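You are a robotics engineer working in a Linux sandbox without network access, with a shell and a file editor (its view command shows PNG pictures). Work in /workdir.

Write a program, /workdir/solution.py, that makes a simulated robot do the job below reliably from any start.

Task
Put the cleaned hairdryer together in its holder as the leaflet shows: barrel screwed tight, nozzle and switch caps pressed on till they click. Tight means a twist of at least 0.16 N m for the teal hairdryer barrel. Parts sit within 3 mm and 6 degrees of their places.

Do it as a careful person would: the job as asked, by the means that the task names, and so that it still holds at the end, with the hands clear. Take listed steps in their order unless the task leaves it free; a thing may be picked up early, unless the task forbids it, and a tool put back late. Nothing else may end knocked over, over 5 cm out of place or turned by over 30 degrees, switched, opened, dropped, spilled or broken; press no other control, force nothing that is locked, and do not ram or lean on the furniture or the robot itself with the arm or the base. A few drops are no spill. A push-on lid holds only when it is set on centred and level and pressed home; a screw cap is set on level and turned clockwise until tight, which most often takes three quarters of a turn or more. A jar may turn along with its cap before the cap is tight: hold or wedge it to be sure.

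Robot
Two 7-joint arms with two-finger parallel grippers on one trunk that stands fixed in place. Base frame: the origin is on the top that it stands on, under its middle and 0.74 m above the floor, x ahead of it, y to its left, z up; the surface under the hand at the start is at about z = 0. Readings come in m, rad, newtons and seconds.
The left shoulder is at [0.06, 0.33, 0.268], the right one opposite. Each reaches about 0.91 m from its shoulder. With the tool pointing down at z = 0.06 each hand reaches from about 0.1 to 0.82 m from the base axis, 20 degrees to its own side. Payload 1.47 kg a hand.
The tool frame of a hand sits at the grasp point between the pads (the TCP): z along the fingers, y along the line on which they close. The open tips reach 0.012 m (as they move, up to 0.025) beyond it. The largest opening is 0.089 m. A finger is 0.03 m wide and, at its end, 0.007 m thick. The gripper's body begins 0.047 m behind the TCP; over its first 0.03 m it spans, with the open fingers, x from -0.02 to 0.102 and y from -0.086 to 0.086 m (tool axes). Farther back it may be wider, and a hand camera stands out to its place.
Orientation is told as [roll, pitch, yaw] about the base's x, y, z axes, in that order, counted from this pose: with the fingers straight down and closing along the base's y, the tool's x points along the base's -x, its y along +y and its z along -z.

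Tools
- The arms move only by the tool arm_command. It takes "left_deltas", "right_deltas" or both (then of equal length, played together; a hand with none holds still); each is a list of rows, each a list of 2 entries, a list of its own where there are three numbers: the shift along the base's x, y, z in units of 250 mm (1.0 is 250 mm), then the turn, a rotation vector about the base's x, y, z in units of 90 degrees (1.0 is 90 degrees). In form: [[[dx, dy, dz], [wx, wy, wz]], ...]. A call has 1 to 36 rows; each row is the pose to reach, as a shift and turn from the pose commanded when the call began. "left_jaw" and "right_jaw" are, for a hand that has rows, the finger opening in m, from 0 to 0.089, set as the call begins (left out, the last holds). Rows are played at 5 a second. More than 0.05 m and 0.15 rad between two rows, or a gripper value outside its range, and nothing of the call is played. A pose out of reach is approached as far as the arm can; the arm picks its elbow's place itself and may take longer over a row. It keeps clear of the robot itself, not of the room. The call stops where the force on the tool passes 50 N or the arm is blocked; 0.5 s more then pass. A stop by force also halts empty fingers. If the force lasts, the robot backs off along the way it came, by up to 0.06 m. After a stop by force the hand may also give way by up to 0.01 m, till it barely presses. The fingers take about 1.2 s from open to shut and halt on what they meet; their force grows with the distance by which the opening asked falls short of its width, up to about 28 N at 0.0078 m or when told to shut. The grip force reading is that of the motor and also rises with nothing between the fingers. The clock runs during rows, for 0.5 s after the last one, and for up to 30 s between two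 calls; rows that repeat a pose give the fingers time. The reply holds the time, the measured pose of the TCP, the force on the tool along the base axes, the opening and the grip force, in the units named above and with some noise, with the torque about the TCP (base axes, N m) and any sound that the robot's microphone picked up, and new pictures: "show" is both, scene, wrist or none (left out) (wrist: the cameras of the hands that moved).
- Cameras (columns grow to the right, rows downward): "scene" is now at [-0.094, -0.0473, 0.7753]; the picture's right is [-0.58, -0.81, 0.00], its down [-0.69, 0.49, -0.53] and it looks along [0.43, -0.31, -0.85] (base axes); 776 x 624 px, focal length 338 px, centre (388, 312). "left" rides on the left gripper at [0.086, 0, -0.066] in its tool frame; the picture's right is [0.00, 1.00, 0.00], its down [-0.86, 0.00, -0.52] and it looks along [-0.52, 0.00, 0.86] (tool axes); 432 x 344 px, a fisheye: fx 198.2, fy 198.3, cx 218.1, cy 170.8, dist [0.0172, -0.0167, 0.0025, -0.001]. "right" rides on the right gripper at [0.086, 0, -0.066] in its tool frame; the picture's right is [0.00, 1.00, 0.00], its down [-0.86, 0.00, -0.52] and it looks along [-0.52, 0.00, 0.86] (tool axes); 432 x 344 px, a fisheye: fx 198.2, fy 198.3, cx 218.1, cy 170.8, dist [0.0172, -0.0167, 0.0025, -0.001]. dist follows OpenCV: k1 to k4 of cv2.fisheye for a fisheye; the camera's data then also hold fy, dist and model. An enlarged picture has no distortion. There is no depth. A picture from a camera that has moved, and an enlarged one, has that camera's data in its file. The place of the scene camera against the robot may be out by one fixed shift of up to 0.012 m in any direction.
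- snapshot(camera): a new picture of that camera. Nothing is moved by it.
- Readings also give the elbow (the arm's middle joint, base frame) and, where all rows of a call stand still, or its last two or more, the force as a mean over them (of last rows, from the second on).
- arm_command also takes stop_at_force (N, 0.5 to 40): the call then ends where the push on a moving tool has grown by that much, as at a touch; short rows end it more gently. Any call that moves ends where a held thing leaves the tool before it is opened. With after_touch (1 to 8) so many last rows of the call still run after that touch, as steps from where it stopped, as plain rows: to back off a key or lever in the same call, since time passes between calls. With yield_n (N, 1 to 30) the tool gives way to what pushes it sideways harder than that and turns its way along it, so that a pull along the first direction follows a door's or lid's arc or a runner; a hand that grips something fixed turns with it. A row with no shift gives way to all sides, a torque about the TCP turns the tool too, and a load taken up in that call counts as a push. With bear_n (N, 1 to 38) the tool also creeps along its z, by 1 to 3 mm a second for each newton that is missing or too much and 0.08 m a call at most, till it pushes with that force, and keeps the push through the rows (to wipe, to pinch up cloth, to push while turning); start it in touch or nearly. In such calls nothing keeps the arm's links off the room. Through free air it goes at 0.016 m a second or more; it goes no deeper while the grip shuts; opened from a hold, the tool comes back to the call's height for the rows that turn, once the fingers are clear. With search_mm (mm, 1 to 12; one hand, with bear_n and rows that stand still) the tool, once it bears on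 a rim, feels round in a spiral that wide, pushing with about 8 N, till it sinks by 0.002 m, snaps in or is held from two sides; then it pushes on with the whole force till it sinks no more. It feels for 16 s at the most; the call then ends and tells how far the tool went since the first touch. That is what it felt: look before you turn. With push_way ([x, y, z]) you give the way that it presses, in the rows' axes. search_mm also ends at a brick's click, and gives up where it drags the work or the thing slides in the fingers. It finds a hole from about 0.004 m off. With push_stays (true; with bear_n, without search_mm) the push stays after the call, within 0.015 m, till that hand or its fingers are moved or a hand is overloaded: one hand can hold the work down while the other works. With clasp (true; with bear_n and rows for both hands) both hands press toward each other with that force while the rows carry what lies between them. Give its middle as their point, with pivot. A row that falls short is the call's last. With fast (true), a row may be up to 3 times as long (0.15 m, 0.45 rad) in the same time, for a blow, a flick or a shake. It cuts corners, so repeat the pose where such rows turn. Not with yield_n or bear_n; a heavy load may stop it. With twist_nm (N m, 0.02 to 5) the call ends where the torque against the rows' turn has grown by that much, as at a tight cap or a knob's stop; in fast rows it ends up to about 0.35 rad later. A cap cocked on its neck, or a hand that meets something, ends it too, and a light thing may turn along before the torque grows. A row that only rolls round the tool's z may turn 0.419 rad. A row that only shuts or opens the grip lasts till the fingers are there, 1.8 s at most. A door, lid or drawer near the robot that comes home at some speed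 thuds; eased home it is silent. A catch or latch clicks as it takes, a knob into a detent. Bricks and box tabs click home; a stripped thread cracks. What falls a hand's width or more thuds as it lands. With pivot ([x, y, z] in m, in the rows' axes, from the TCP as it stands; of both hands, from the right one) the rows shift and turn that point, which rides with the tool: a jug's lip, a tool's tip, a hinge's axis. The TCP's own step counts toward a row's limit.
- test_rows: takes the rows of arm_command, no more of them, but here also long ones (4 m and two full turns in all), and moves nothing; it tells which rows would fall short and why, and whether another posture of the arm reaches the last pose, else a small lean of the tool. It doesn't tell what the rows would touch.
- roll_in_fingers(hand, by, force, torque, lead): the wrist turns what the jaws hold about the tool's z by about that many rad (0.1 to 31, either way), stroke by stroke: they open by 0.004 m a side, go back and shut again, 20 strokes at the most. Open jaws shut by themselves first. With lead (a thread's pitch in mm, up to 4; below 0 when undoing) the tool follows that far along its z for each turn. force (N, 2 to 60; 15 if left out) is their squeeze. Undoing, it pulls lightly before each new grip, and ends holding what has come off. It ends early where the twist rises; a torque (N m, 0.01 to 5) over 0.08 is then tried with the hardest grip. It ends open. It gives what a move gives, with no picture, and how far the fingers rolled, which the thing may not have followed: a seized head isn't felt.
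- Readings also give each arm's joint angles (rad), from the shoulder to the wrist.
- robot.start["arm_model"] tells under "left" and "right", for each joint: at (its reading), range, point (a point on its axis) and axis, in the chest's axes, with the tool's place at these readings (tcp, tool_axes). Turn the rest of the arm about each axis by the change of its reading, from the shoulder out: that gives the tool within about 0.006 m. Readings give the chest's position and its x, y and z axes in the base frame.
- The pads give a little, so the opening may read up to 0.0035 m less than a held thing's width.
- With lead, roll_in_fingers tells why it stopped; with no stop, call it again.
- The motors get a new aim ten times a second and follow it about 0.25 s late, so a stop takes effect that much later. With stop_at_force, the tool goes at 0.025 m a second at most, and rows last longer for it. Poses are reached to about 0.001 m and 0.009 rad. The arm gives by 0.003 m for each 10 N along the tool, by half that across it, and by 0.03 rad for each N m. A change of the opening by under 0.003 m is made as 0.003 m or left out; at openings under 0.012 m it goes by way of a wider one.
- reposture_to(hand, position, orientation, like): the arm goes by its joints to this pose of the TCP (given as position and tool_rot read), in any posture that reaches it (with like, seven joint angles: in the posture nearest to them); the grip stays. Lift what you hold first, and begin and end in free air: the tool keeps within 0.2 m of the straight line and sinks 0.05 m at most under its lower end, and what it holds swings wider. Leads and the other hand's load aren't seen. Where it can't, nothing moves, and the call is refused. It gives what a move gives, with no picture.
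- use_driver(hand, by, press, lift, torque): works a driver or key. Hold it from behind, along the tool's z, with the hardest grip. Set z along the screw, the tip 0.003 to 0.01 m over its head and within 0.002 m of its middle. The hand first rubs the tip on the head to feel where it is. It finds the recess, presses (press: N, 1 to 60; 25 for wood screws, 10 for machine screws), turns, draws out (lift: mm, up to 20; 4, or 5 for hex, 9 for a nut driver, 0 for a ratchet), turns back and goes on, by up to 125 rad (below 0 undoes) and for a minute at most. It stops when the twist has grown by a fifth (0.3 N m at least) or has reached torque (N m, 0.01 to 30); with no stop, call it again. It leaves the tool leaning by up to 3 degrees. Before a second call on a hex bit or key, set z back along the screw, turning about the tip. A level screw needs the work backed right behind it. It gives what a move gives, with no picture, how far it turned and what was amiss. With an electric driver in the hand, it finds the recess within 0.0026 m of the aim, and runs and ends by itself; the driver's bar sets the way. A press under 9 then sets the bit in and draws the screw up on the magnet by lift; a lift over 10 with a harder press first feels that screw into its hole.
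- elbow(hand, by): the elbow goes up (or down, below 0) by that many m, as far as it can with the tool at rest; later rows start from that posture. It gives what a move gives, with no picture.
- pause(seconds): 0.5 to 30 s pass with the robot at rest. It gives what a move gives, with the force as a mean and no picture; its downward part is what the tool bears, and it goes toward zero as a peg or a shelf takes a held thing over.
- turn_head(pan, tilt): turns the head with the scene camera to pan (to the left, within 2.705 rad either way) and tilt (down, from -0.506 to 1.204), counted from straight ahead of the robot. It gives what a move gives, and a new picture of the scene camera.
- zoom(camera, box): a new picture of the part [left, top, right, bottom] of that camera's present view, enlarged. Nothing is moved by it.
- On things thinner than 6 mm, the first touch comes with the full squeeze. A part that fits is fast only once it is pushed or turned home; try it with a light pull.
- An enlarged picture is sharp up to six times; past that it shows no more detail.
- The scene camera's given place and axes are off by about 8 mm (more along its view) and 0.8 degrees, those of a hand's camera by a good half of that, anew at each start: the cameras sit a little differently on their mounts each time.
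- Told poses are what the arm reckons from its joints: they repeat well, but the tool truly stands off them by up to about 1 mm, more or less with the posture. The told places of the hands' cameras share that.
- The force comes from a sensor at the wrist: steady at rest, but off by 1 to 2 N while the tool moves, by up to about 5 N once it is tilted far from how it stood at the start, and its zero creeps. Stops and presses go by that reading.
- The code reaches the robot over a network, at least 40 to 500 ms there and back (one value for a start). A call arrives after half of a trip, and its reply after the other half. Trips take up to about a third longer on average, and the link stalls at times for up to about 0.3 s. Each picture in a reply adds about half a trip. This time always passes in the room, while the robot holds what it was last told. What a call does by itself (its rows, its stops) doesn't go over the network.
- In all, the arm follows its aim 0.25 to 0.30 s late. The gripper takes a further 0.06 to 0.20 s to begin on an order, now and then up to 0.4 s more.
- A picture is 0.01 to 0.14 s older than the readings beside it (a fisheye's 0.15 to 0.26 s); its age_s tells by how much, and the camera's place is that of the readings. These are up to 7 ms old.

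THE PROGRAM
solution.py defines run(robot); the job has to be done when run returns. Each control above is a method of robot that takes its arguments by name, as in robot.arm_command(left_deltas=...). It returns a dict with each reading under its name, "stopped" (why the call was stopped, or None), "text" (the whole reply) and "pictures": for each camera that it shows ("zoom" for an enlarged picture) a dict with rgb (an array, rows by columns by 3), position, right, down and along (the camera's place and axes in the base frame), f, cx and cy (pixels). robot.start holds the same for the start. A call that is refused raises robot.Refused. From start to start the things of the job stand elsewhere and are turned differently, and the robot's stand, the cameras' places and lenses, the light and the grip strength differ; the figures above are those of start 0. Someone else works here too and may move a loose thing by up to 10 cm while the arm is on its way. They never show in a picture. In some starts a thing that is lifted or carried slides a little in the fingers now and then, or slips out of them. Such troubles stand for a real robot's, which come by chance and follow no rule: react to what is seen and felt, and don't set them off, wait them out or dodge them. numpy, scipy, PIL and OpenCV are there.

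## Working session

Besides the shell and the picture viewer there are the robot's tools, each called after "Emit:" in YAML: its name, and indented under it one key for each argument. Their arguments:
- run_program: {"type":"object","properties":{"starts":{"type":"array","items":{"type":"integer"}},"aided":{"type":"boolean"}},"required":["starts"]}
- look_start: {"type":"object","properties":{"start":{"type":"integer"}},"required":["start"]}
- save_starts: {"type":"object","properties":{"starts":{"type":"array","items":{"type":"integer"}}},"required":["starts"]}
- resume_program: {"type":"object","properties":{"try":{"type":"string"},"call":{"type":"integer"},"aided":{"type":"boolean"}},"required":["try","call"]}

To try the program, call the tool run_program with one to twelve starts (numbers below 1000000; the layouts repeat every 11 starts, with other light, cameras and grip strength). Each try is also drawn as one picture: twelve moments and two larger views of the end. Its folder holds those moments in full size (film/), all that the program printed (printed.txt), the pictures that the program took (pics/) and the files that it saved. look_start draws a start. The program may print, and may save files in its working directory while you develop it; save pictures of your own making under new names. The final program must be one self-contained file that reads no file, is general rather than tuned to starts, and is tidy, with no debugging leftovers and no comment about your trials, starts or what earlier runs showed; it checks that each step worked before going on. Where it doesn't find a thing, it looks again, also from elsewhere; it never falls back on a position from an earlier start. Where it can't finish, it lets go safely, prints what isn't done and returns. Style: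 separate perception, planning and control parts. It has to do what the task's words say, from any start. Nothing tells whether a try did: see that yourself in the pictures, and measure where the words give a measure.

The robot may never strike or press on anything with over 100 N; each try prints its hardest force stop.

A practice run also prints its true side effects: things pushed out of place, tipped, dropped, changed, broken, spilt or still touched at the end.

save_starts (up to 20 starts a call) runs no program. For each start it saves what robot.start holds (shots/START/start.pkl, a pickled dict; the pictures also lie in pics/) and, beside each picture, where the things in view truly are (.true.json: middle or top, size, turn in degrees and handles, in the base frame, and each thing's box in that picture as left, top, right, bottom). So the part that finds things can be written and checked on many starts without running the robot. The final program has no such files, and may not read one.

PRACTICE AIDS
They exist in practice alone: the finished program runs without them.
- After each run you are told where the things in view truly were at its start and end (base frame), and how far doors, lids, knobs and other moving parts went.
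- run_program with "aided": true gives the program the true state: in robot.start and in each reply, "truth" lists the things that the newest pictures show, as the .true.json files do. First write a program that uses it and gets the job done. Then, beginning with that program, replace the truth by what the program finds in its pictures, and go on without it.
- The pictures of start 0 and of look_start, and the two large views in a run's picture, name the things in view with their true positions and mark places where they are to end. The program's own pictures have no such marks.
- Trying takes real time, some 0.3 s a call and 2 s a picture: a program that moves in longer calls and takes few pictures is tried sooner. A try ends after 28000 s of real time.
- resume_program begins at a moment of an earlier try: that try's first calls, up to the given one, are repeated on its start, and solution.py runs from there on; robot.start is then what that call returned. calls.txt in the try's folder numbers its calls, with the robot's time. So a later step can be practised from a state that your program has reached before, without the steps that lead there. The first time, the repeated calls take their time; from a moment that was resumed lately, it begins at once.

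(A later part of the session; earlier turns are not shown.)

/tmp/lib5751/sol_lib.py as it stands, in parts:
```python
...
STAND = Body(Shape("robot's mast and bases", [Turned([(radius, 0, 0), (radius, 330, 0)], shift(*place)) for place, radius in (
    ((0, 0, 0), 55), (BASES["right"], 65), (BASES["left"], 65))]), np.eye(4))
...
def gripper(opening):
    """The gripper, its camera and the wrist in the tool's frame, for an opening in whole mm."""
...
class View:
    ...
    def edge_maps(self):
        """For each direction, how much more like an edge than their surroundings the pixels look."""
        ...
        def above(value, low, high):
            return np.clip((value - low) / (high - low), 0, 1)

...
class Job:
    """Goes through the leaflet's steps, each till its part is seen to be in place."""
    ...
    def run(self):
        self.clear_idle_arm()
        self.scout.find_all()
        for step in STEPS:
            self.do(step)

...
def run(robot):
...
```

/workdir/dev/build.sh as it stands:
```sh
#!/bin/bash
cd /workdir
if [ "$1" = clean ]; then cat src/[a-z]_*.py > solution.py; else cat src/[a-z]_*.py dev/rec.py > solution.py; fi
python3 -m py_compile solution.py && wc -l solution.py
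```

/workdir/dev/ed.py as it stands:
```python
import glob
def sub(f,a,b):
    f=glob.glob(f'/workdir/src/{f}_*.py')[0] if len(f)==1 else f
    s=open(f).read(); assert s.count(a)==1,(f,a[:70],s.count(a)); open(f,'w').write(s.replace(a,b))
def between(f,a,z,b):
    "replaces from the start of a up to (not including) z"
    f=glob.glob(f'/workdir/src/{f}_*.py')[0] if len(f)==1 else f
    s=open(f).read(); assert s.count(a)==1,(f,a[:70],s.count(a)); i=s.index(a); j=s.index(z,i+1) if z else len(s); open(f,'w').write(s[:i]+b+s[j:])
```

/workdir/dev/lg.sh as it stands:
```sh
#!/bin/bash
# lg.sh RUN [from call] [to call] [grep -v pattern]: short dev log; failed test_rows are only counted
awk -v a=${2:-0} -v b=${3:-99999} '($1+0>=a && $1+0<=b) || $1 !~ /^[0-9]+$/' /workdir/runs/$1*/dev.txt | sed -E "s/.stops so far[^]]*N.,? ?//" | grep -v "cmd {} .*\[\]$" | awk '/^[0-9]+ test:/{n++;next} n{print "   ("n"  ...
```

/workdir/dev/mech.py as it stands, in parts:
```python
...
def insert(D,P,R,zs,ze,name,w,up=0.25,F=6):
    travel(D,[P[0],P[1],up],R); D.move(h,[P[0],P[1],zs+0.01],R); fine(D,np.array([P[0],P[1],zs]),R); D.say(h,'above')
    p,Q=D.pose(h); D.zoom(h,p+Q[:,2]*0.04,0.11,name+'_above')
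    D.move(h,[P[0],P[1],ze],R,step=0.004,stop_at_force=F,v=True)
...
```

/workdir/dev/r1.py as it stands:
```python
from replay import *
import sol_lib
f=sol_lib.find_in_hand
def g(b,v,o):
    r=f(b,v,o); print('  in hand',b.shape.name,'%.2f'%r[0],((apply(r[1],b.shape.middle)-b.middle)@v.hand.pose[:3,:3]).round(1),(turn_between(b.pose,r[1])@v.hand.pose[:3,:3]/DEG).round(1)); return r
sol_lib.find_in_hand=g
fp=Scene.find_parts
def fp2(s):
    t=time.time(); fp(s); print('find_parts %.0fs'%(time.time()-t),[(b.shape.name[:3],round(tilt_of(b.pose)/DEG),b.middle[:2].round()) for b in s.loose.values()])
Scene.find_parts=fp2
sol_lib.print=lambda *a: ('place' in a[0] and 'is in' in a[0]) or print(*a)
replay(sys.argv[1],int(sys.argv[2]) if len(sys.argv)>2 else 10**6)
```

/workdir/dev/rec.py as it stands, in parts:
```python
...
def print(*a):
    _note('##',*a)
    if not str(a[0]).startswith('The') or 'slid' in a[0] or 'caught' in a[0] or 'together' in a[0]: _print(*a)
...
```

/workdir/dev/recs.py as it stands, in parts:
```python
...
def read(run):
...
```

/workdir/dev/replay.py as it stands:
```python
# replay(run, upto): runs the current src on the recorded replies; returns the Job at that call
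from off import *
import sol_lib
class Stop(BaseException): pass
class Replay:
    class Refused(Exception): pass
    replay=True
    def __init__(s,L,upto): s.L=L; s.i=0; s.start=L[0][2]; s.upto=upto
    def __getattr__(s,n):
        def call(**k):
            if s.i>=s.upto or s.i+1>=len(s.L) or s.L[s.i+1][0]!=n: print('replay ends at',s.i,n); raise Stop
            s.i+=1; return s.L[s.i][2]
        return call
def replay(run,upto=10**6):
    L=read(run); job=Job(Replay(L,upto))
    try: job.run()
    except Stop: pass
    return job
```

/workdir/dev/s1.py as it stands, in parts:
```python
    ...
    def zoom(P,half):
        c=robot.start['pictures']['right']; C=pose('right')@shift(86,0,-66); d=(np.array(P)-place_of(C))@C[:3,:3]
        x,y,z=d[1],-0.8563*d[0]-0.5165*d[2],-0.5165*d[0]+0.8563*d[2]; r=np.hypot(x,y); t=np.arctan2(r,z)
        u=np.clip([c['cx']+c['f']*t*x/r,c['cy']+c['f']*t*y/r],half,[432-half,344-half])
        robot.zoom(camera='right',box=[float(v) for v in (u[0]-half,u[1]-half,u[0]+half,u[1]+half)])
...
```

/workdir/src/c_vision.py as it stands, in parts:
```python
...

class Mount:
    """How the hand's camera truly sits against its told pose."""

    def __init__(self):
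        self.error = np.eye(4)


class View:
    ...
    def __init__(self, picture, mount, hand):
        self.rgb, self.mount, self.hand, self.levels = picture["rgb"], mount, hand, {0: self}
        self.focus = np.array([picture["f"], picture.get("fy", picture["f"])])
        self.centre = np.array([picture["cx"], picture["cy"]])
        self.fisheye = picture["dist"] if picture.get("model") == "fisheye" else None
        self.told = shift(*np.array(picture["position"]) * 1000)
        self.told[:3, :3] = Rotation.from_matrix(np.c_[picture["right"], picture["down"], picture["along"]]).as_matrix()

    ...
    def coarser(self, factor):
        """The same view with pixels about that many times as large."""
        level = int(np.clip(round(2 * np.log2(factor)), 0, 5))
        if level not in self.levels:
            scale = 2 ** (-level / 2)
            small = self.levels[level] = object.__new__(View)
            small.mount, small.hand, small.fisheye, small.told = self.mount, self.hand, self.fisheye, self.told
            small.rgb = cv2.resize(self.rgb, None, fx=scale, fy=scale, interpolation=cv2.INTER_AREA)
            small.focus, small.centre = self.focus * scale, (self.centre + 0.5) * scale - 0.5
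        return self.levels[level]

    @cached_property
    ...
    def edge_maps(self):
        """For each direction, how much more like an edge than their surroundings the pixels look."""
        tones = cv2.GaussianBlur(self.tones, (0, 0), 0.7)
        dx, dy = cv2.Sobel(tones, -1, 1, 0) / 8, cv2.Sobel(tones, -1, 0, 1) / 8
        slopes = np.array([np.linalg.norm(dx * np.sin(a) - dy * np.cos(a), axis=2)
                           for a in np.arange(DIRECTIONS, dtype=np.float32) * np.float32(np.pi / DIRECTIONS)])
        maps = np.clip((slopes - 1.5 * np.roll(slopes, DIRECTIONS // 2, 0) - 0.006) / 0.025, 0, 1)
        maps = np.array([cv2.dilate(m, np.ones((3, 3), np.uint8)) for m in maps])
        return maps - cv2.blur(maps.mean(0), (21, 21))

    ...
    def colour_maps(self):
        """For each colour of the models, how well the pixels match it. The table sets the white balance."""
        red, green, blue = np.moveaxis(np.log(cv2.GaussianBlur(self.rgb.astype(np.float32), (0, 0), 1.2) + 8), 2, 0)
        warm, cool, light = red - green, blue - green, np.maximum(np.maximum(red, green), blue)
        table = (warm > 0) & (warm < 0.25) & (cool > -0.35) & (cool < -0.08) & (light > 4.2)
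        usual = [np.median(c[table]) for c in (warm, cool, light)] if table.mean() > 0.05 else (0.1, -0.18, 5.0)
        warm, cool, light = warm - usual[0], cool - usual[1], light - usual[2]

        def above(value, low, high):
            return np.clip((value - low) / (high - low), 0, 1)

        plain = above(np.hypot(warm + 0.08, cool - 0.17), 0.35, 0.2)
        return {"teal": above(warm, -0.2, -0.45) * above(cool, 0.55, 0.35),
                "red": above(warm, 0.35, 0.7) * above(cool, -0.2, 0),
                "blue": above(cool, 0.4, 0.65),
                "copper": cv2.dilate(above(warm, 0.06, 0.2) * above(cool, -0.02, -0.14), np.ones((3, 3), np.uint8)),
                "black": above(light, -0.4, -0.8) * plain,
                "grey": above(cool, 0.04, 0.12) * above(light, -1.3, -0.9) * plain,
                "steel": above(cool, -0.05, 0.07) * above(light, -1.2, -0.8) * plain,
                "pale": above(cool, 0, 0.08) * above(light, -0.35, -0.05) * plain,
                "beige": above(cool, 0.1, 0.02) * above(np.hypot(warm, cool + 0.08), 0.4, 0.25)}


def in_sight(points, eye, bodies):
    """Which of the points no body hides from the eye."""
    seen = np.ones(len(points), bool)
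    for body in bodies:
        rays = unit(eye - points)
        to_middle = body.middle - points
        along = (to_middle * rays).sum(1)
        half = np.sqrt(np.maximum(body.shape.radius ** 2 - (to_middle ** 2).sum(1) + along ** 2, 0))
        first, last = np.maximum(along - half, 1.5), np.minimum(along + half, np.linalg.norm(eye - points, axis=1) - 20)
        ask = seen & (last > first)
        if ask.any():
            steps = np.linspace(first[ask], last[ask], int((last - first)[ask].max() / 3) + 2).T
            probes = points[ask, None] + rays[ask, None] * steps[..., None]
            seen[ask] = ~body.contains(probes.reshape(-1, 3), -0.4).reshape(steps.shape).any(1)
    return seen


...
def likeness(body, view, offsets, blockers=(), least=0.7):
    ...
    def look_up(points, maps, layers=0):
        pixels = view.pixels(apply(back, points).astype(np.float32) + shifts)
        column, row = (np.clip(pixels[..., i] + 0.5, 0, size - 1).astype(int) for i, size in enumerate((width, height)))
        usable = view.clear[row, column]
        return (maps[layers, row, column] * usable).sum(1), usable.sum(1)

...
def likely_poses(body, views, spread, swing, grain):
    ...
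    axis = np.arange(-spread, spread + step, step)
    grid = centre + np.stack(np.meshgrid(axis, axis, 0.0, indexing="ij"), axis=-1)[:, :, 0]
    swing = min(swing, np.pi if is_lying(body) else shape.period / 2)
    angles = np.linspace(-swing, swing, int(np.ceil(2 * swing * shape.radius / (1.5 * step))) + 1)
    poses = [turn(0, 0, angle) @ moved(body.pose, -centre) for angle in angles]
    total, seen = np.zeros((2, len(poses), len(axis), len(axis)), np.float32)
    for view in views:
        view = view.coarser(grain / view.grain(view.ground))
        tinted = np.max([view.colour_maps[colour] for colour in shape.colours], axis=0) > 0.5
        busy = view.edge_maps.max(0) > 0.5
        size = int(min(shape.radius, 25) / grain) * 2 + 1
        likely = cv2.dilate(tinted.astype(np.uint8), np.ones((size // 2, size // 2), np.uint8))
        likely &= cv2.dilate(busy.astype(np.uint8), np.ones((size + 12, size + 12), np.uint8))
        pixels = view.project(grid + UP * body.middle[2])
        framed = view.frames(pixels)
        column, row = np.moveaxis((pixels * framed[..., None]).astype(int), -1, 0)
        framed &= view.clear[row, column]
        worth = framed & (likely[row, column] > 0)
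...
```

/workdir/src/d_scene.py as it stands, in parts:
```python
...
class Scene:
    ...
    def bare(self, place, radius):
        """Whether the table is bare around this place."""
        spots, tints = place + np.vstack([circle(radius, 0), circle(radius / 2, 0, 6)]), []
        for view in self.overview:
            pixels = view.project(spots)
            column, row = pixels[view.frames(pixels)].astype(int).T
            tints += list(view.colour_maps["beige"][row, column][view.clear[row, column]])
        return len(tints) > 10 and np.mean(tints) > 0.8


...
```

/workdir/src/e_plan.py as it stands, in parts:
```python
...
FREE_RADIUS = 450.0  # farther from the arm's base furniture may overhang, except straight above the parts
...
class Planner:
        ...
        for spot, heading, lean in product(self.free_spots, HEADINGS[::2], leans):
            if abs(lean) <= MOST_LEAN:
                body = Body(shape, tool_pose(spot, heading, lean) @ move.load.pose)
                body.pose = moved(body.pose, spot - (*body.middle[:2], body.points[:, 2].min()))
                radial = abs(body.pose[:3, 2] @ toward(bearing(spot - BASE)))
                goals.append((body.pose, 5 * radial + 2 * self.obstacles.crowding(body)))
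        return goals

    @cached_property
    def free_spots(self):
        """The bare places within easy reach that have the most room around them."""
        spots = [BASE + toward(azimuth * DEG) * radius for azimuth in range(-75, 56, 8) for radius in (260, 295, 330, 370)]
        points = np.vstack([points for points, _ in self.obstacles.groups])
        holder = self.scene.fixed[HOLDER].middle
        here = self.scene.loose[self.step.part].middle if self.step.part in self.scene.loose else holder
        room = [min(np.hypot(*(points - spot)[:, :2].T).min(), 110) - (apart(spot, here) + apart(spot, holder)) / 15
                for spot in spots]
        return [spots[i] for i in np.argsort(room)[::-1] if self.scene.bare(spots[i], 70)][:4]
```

```bash
cd /workdir
ls runs | tail -8; ls runs/026_start18 runs/026_start31 2>&1 | head; grep -h "seated" runs/026*/dev.txt | awk '{$1="";$2="";print}' | tr '\n' ';' | sed 's/True//g; s/  */ /g' | fold -w 220; echo; W=170 N=30 dev/lg.sh 026_start17 52 110 "laid"
```

```text
025_start13
025_start23
026_start16
026_start17
026_start18
026_start19
026_start21
026_start31
runs/026_start18:
pics
printed.txt
solution.py

runs/026_start31:
pics
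printed.txt
solution.py
 housing [ 0.07 -0.05 0.2 ] tilt 0.1; filter [-0.42 0. 0.55] tilt 0.1; motor [-0.43 -0.01 0.39] tilt 0.1; coil [-0. 0.01 0.11] tilt 0.2; sleeve [ 0.33 -0.59 0.48] tilt 0.1; barrel [0.95 0.42 0.43] tilt 0.5; grille [0.74 
0.02 0.27] tilt 0.3; nozzle [ 0.35 -0.19 0.44] tilt 0.1; red cap [ 0.27 -0.13 -1.29] tilt 0.0; blue cap [-0.78 -1.37 -1.45] tilt 0.7; housing [0.61 0.11 0.12] tilt 0.3; filter [ 0.82 -0.36 0.86] tilt 0.1; motor [ 0.14 -0
.23 0.75] tilt 0.1; coil [-0.41 0.24 0.08] tilt 0.3; sleeve [ 0.32 -0.61 0.32] tilt 0.1; barrel [1.25 0.41 0.4 ] tilt 0.3; grille [ 0.42 -0.22 0.2 ] tilt 0.5; nozzle [-0.32 -0.3 0.74] tilt 0.1; red cap [-0.23 -0.23 -0.57
] tilt 0.3; blue cap [-0.01 -0.7 1.84] tilt 0.1; housing [-0.13 0.02 0.21] tilt 0.3; filter [ 0.36 -0.34 0.91] tilt 0.1; motor [ 0.83 -0.25 0.98] tilt 0.1; coil [ 0.59 0.03 -0.3 ] tilt 0.4; sleeve [1.5 0.17 0.64] tilt 0.
1; barrel [0.62 0.45 0.53] tilt 0.6; grille [0.72 0.12 0.39] tilt 0.3; nozzle [-0.39 -0.55 0.2 ] tilt 0.1; red cap [ 0.59 -0.37 -0.31] tilt 0.3; blue cap [-0.31 -0.32 -1.99] tilt 0.7; housing [1.03 0.74 0.1 ] tilt 0.2; f
ilter [ 0.05 -0.45 0.74] tilt 0.2; motor [ 1.04 -0.44 0.69] tilt 0.1; coil [-0.2 -0.59 0.01] tilt 0.1; sleeve [1.06 0.03 0.07] tilt 0.1; barrel [1.3 0.65 0.42] tilt 0.2; grille [0.87 0.04 0.22] tilt 0.3; nozzle [-0.5 0.1
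8 0.94] tilt 0.8; red cap [-0.02 -0.13 -0.03] tilt 0.2; blue cap [ 0.75 -0.22 1.18] tilt 0.6;
54 PLAN housing ([184. -494. 31.] h239 l25 tw-47 -> [336. -450. 43.] h270 l25 tw-51 True) [-0.85 -0.79 0.47 2.5 0.33 1.39 2.2]
59 ## Setback: the housing is not where it was.
68 PLAN housing ([217. -389. 47.] h-5 l25 tw10 -> [338. -389. 59.] h30 l25 tw31 True) [-0.37 -0.62 -0.17 2.47 -0.1 1.29 0.1]
78 cmd {right_jaw: 0.0} [218.6 -390.5 49.] F [0.1 -1.0 6.5] T [-0.01 0.06 0.05] w 0.0657 q7 -0.082 []
81 in hand housing share 0.90 change [0.17 0.04 0.18] [-0.04 0.15 0.02]
85 cmd {stop_at_force: 6} [339.8 -387.9 76.5] F [0.6 -0.5 -1.8] T [0.11 0.1 0.14] w 0.0657 q7 -0.375 [row 7 : TOUCH; 
85 ## The housing has caught 15.5 mm too high.
86 cmd {bear_n: 8 search_mm: 3} [338.1 -387. 60.9] F [0.9 -0.7 0.8] T [0.15 0.1 -0.04] w 0.0657 q7 -0.367 [the right tool went since the first touch: [-0.002 0.001 -0.000
87 cmd {stop_at_force: 3} [339. -387.8 61.7] F [-0.5 0.0 -1.5] T [0.15 0.09 -0.18] w 0.0657 q7 -0.38 []
98 mount [-0.86 -2.13 -3.61] [-10.32 2.63 -7.21]
98 seated housing True [0.61 0.11 0.12] tilt 0.3
98 ## The housing is in its place.
 (5 failed tests)
106 PLAN filter ([425. -205. 35.] h0 l-0 tw-19 -> [336. -390. 51.] h-15 l-0 tw-2 True) [-0.6 -0.72 0.3 2.51 0.2 1.34 2.22]
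```

```bash
cd /workdir && W=170 N=30 dev/lg.sh 026_start16 395 460; echo; grep -c "test:" runs/026*/dev.txt; grep -h "in hand" runs/026_start21/dev.txt | cut -c1-120 | tail -4
```

```text
396 laid red cap 1 [367.17 -137.69 6.9] tilt 0 share 1.00 c 0.21
397 cmd {right_jaw: 0.0} [366.8 -133.1 31.7] F [0.2 -0.1 0.3] T [0.01 0.04 0.01] w 0.0157 q7 -0.386 []
401 in hand red cap share 0.97 change [0.23 0.04 2.13] [-0. 0.77 -0.]
401 ## The red cap has slid by 2.1 mm and 1 degrees in the fingers.
406 cmd {stop_at_force: 6} [335.8 -358.8 77.6] F [0.1 0.2 1.5] T [-0.02 0.03 0.03] w 0.0147 q7 1.447 [row 7 : TOUCH; 
407 cmd {bear_n: 10} [336.3 -359.1 77.4] F [-1.3 0.6 9.7] T [0.01 0.09 0.03] w 0.0147 q7 1.443 []
408 cmd {bear_n: 16} [336.3 -359.3 77.4] F [-3.0 1.3 15.8] T [0.06 0.16 0.05] w 0.0147 q7 1.44 []
409 cmd {bear_n: 22} [336.3 -359.4 76.6] F [-6.7 -0.4 22.9] T [0.09 0.36 0.11] w 0.0147 q7 1.449 [heard: snap]
411 ## The red cap has clicked home.
418 laid red cap 2 [335.54 -352.93 48.61] tilt 0 share 0.72 c 0.76
418 seated red cap True [0.27 -0.13 -1.29] tilt 0.0
418 ## The red cap is in its place.
420 REPOSTURE {hand: right position: [np.float64(0.33576380983280407) np.float64(-0.35551727231694313) np.float64(0.27)] orientation: [np.float64(2.220446049250313e-16) n
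423 PLAN blue cap ([192. -438. 31.] h-45 l25 tw-4 -> [341. -390. 74.] h-15 l25 tw-2 True) [-0.29 -0.72 0.15 2.52 0.1 1.33 -0.11]
428 laid blue cap 1 [189.39 -434.63 6.9] tilt 0 share 1.00 c 0.85
432 laid blue cap 1 [189.55 -434.6 6.9] tilt 0 share 1.00 c 0.47
433 cmd {right_jaw: 0.0} [192.7 -438.2 30.7] F [0.4 0.1 0.1] T [0.0 0.06 0.03] w 0.016 q7 0.077 []
436 in hand blue cap share 0.70 change [0.09 -0.09 1.58] [0.01 0.32 -0.]
436 ## The blue cap has slid by 1.6 mm and 0 degrees in the fingers.
441 cmd {stop_at_force: 6} [341.3 -390.5 83.1] F [0.7 0.0 0.7] T [0.01 0.12 0.02] w 0.016 q7 0.033 [row 4 : TOUCH; 
441 ## The blue cap has caught 6.4 mm too high.
442 cmd {bear_n: 8 search_mm: 3} [340.4 -390.6 76.8] F [0.1 -0.5 2.0] T [0.04 0.07 0.0] w 0.0157 q7 0.047 [the right tool went since the first touch: [-0.001 -0.0003 -0.0
443 cmd {bear_n: 10} [341.1 -390.9 75.8] F [-2.5 0.4 9.4] T [0.06 0.19 -0.01] w 0.0157 q7 0.049 []
444 cmd {bear_n: 16} [341.3 -390.8 75.3] F [-2.4 1.5 14.7] T [0.12 0.18 -0.02] w 0.0157 q7 0.047 []
445 cmd {bear_n: 22} [341.4 -390.9 75.1] F [-4.1 2.0 20.7] T [0.12 0.26 -0.03] w 0.0157 q7 0.047 []
446 cmd {bear_n: 28} [341.7 -390.5 73.9] F [-6.9 3.2 29.7] T [0.13 0.38 0.0] w 0.0157 q7 0.047 [heard: snap]
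448 ## The blue cap has clicked home.
455 laid blue cap 2 [334.69 -390.12 48.45] tilt 1 share 0.84 c 0.80
455 seated blue cap True [-0.78 -1.37 -1.45] tilt 0.7
455 ## The blue cap is in its place.

runs/026_start16/dev.txt:1
runs/026_start17/dev.txt:6
runs/026_start19/dev.txt:68
runs/026_start21/dev.txt:49
365 in hand grille share 0.91 change [ 0.08  0.44 -0.04] [-0.03 -0.41  0.  ]
392 in hand nozzle share 0.84 change [-0.12 -0.41  0.07] [-0.05 -0.05  0.  ]
427 in hand red cap share 1.00 change [-0.02 -0.05  0.1 ] [ 0.   -0.01 -0.  ]
461 in hand blue cap share 0.94 change [-0.8   0.    0.76] [ 0.   -4.53 -0.  ]
```

```bash
cd /workdir && for s in 18 31; do ls runs/026_start$s/pics | wc -l; ls -l --time-style=full-iso runs/026_start$s/pics | tail -2; cat runs/026_start$s/printed.txt; done; ls -l --time-style=full-iso runs/026_start*/printed.txt; grep -h "test:" runs/026_start19/dev.txt | cut -c1-260 | sed -n '1p;12p;30p;50p'; grep -n "PLAN" runs/026_start19/dev.txt | cut -c1-130 | tail -4; free -g; nproc
```

```text
130
-rw-r--r-- 1 agent agent    202 1970-01-01 00:00:00.000000000 +0000 273_zoom.json
-rw-r--r-- 1 agent agent 265840 1970-01-01 00:00:00.000000000 +0000 273_zoom.png
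The housing has slid by 2.5 mm and 2 degrees in the fingers.
Setback: the housing is not where it was.
The housing has slid by 4.4 mm and 1 degrees in the fingers.
Setback: the part has slipped out of the fingers.
The housing has slid by 20.7 mm and 0 degrees in the fingers.
154
-rw-r--r-- 1 agent agent    201 1970-01-01 00:00:00.000000000 +0000 259_zoom.json
-rw-r--r-- 1 agent agent 248469 1970-01-01 00:00:00.000000000 +0000 259_zoom.png
Setback: the filter is not where it was.
The filter has slid by 1.5 mm and 1 degrees in the fingers.
-rw-r--r-- 1 agent agent 335 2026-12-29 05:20:27.227663381 +0000 runs/026_start16/printed.txt
-rw-r--r-- 1 agent agent 135 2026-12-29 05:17:59.946466687 +0000 runs/026_start17/printed.txt
-rw-r--r-- 1 agent agent 276 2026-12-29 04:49:00.926256141 +0000 runs/026_start18/printed.txt
-rw-r--r-- 1 agent agent  52 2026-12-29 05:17:58.170259347 +0000 runs/026_start19/printed.txt
-rw-r--r-- 1 agent agent 114 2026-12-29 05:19:12.521472417 +0000 runs/026_start21/printed.txt
-rw-r--r-- 1 agent agent 101 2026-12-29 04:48:08.462253929 +0000 runs/026_start31/printed.txt
53 test: right hand would fall short: row 5, 6, 7, 8, 9 (row 5: the arm would meet the robot's body; short by 0.002 m and 1.047 rad; another posture of the arm reaches the last pose)
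68 test: right hand would fall short: row 5, 6, 7, 8, 9 (row 5: the arm would meet the robot's body; short by 0.004 m and 1.239 rad; another posture of the arm reaches the last pose)
270 test: right hand would fall short: row 4, 5, 6, 7, 8 (row 4: the arm would meet the robot's body; short by 0.013 m and 1.082 rad; another posture of the arm reaches the last pose)
290 test: right hand would fall short: row 4, 5, 7, 8 (row 4: the arm would meet the robot's body; short by 0.011 m and 0.89 rad; another posture of the arm reaches the last pose)
250:414 PLAN nozzle ('[ 175. -525.   31.] h-59 l15 tw0', '->', '[ 195. -555.   31.] h-60 l15 tw-1', False) [ 0.32 -0.65 -0.01  2.4
262:434 PLAN nozzle ('[ 195. -553.   31.] h-60 l0 tw-1', '->', '[ 336. -241.  176.] h75 l-0 tw57', True) [-0.59 -0.81 -0.32  2.55 
281:468 PLAN red cap ('[ 203. -197.   31.] h45 l25 tw1', '->', '[ 340. -306.   74.] h-30 l25 tw-26', True) [ 0.34 -0.65 -0.02  2.4
299:502 PLAN blue cap ('[ 145. -236.   31.] h45 l35 tw-1', '->', '[ 345. -339.   74.] h0 l35 tw1', True) [ 0.22 -0.7  -0.09  2.52 
               total        used        free      shared  buff/cache   available
Mem:               3           0           3           0           0           3
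Swap:              0           0           0
2
```

```bash
cd /workdir && ls runs/026_start18/pics | grep png | tr '\n' ' ' | sed 's/_zoom.png//g'; echo; ls runs/026_start31/pics | grep png | tail -22 | tr '\n' ' ' | sed 's/_zoom.png//g'; python3 - <<'EOF'
import cv2,numpy as np,glob,os
rows=[]
for s,n in ((18,16),(31,8)):
    F=sorted(glob.glob(f'/workdir/runs/026_start{s}/pics/*zoom.png'))[-n:]
    ims=[cv2.putText(cv2.resize(cv2.imread(f),(216,216)),os.path.basename(f)[:3],(3,14),0,0.5,(0,255,255)) for f in F]
    rows+=[np.hstack(ims[i:i+8]) for i in range(0,n,8)]
cv2.imwrite('/workdir/pics/v.png',np.vstack(rows))
EOF
cd dev; /usr/bin/time -v python3 r1.py 026_start17 130 2>&1 | grep -E "Maximum res|find_parts|Elapsed" | cut -c1-100 || true
```

```text
000_left.png 000_right.png 000_scene.png 006 008 011 013 016 018 021 023 024_right.png 027 028_right.png 030 031_right.png 034 035_right.png 037 038_right.png 041 042_right.png 044 045_right.png 048 049_right.png 057 059 062 064 132 134 139 141 144 155 158 161 163 166 168 170 172 179 181 186 188 190 198 212 214 218 220 223 235 237 239 241 250 252 257 259 261 271 273 
167 169 181 183 190 192 197 199 201 212 214 221 223 227 229 232 242 245 251 254 257 259 
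```

View /workdir/pics/v.png

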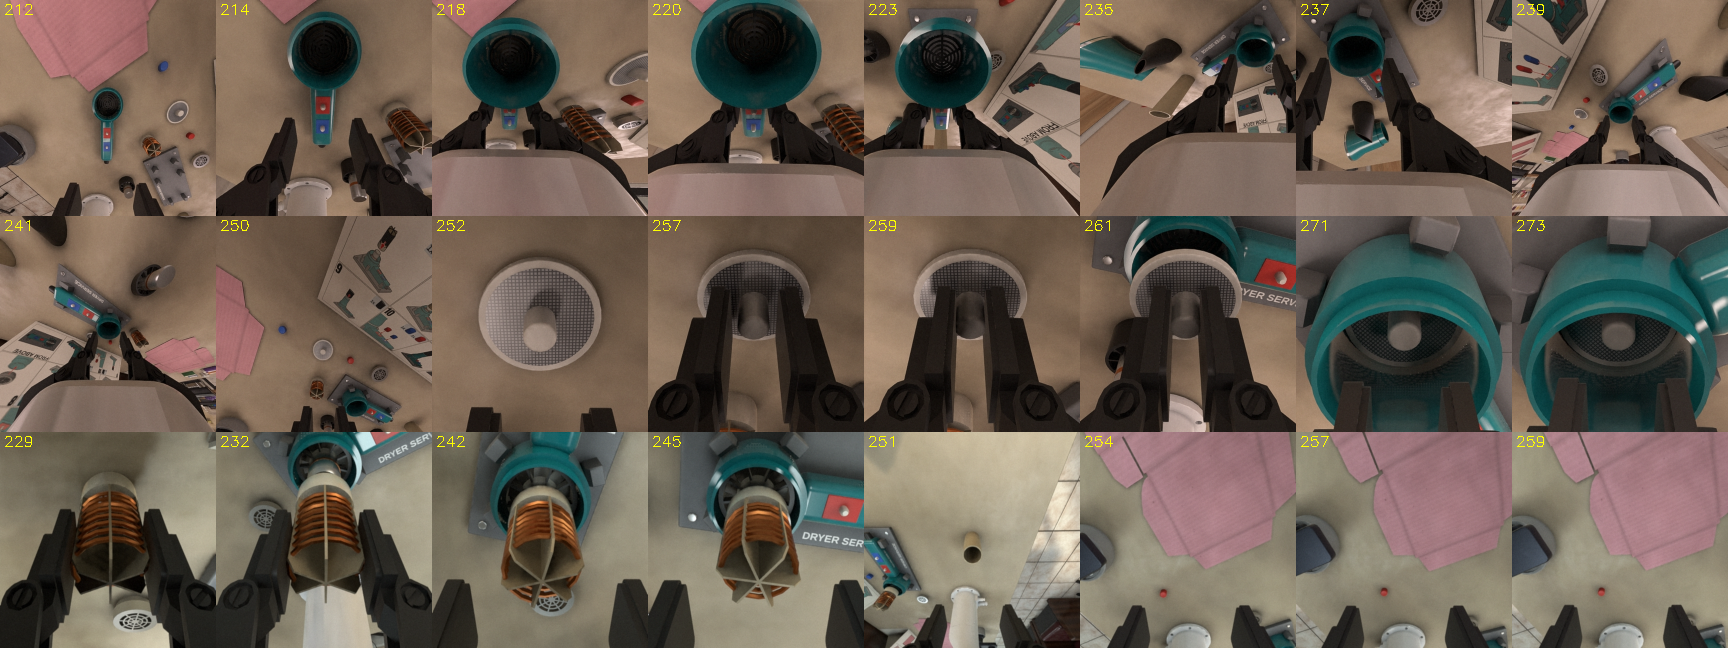

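```bash
cd /workdir/dev && cat > mem.py <<'EOF'
from replay import *
import resource,sol_lib
sol_lib.print=lambda *a: None
L=read(sys.argv[1]); print('loaded',resource.getrusage(resource.RUSAGE_SELF).ru_maxrss/1e3)
job=Job(Replay(L,int(sys.argv[2]))); t=time.process_time()
try: job.run()
except Stop: pass
print('peak MB',resource.getrusage(resource.RUSAGE_SELF).ru_maxrss/1e3,'cpu',time.process_time()-t)
EOF
python3 mem.py 026_start17 1000
```

```text
loaded 166.568
peak MB 1053.316 cpu 94.12413043800001
```

```bash
cd /workdir && python3 - <<'EOF'
import sys; sys.path.insert(0,'/workdir/dev')
from ed import *
sub('c','picture["rgb"], mount, hand, {0: self}','picture["rgb"], mount, hand, {}')
sub('c',"        if level not in self.levels:\n","        if level and level not in self.levels:\n")
sub('c',"        return self.levels[level]\n","        return self.levels.get(level, self)\n")
sub('c','''        tones = cv2.GaussianBlur(self.tones, (0, 0), 0.7)
''','''        tones = tones_of(self.rgb, blur=1.06)
''')
sub('c','''    @cached_property
    def tones(self):
        """The picture on a scale on which a contrast counts alike in light and shade."""
        return cv2.GaussianBlur(np.log(self.rgb.astype(np.float32) + 50), (0, 0), 0.8)
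''','''    @cached_property
    def tones(self):
        return tones_of(self.rgb, blur=0.8)
''')
sub('c','''class Mount:''','''def tones_of(rgb, blur):
    """A picture on a scale on which a contrast counts alike in light and shade."""
    return cv2.GaussianBlur(np.log(rgb.astype(np.float32) + 50), (0, 0), blur)


def in_percent(shares):
    return np.round(shares * 100).astype(np.int8)


class Mount:''')
sub('c',"        return maps - cv2.blur(maps.mean(0), (21, 21))","        return in_percent(maps - cv2.blur(maps.mean(0), (21, 21)))")
sub('c',"how much more like an edge than their surroundings the pixels look.","how much more like an edge than their surroundings the pixels look, in percent.")
between('c','        return {"teal": above(','def in_sight','''        matches = {"teal": above(warm, -0.2, -0.45) * above(cool, 0.55, 0.35),
                   "red": above(warm, 0.35, 0.7) * above(cool, -0.2, 0),
                   "blue": above(cool, 0.4, 0.65),
                   "copper": cv2.dilate(above(warm, 0.06, 0.2) * above(cool, -0.02, -0.14), np.ones((3, 3), np.uint8)),
                   "black": above(light, -0.4, -0.8) * plain,
                   "grey": above(cool, 0.04, 0.12) * above(light, -1.3, -0.9) * plain,
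                   "steel": above(cool, -0.05, 0.07) * above(light, -1.2, -0.8) * plain,
                   "pale": above(cool, 0, 0.08) * above(light, -0.35, -0.05) * plain,
                   "beige": above(cool, 0.1, 0.02) * above(np.hypot(warm, cool + 0.08), 0.4, 0.25)}
        return {colour: in_percent(match) for colour, match in matches.items()}


''')
sub('c',"how well the pixels match it. The table","how well the pixels match it, in percent. The table")
sub('c',"return (maps[layers, row, column] * usable).sum(1), usable.sum(1)","return (maps[layers, row, column] * usable).sum(1) / 100, usable.sum(1)")
sub('c',"for colour in shape.colours], axis=0) > 0.5","for colour in shape.colours], axis=0) > 50")
sub('c',"view.edge_maps.max(0) > 0.5","view.edge_maps.max(0) > 50")
sub('d',"np.mean(tints) > 0.8","np.mean(tints) > 80")
EOF
cd dev; cat >> mem.py <<'EOF'
import gc
print(len([o for o in gc.get_objects() if isinstance(o,View)]),'views alive', gripper.cache_info())
EOF
python3 mem.py 026_start17 1000
```

```text
loaded 166.588
peak MB 423.236 cpu 91.040201161
62 views alive CacheInfo(hits=2775, misses=25, maxsize=256, currsize=25)
```

```bash
cd /workdir && dev/build.sh
```

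```text
1900 solution.py
```

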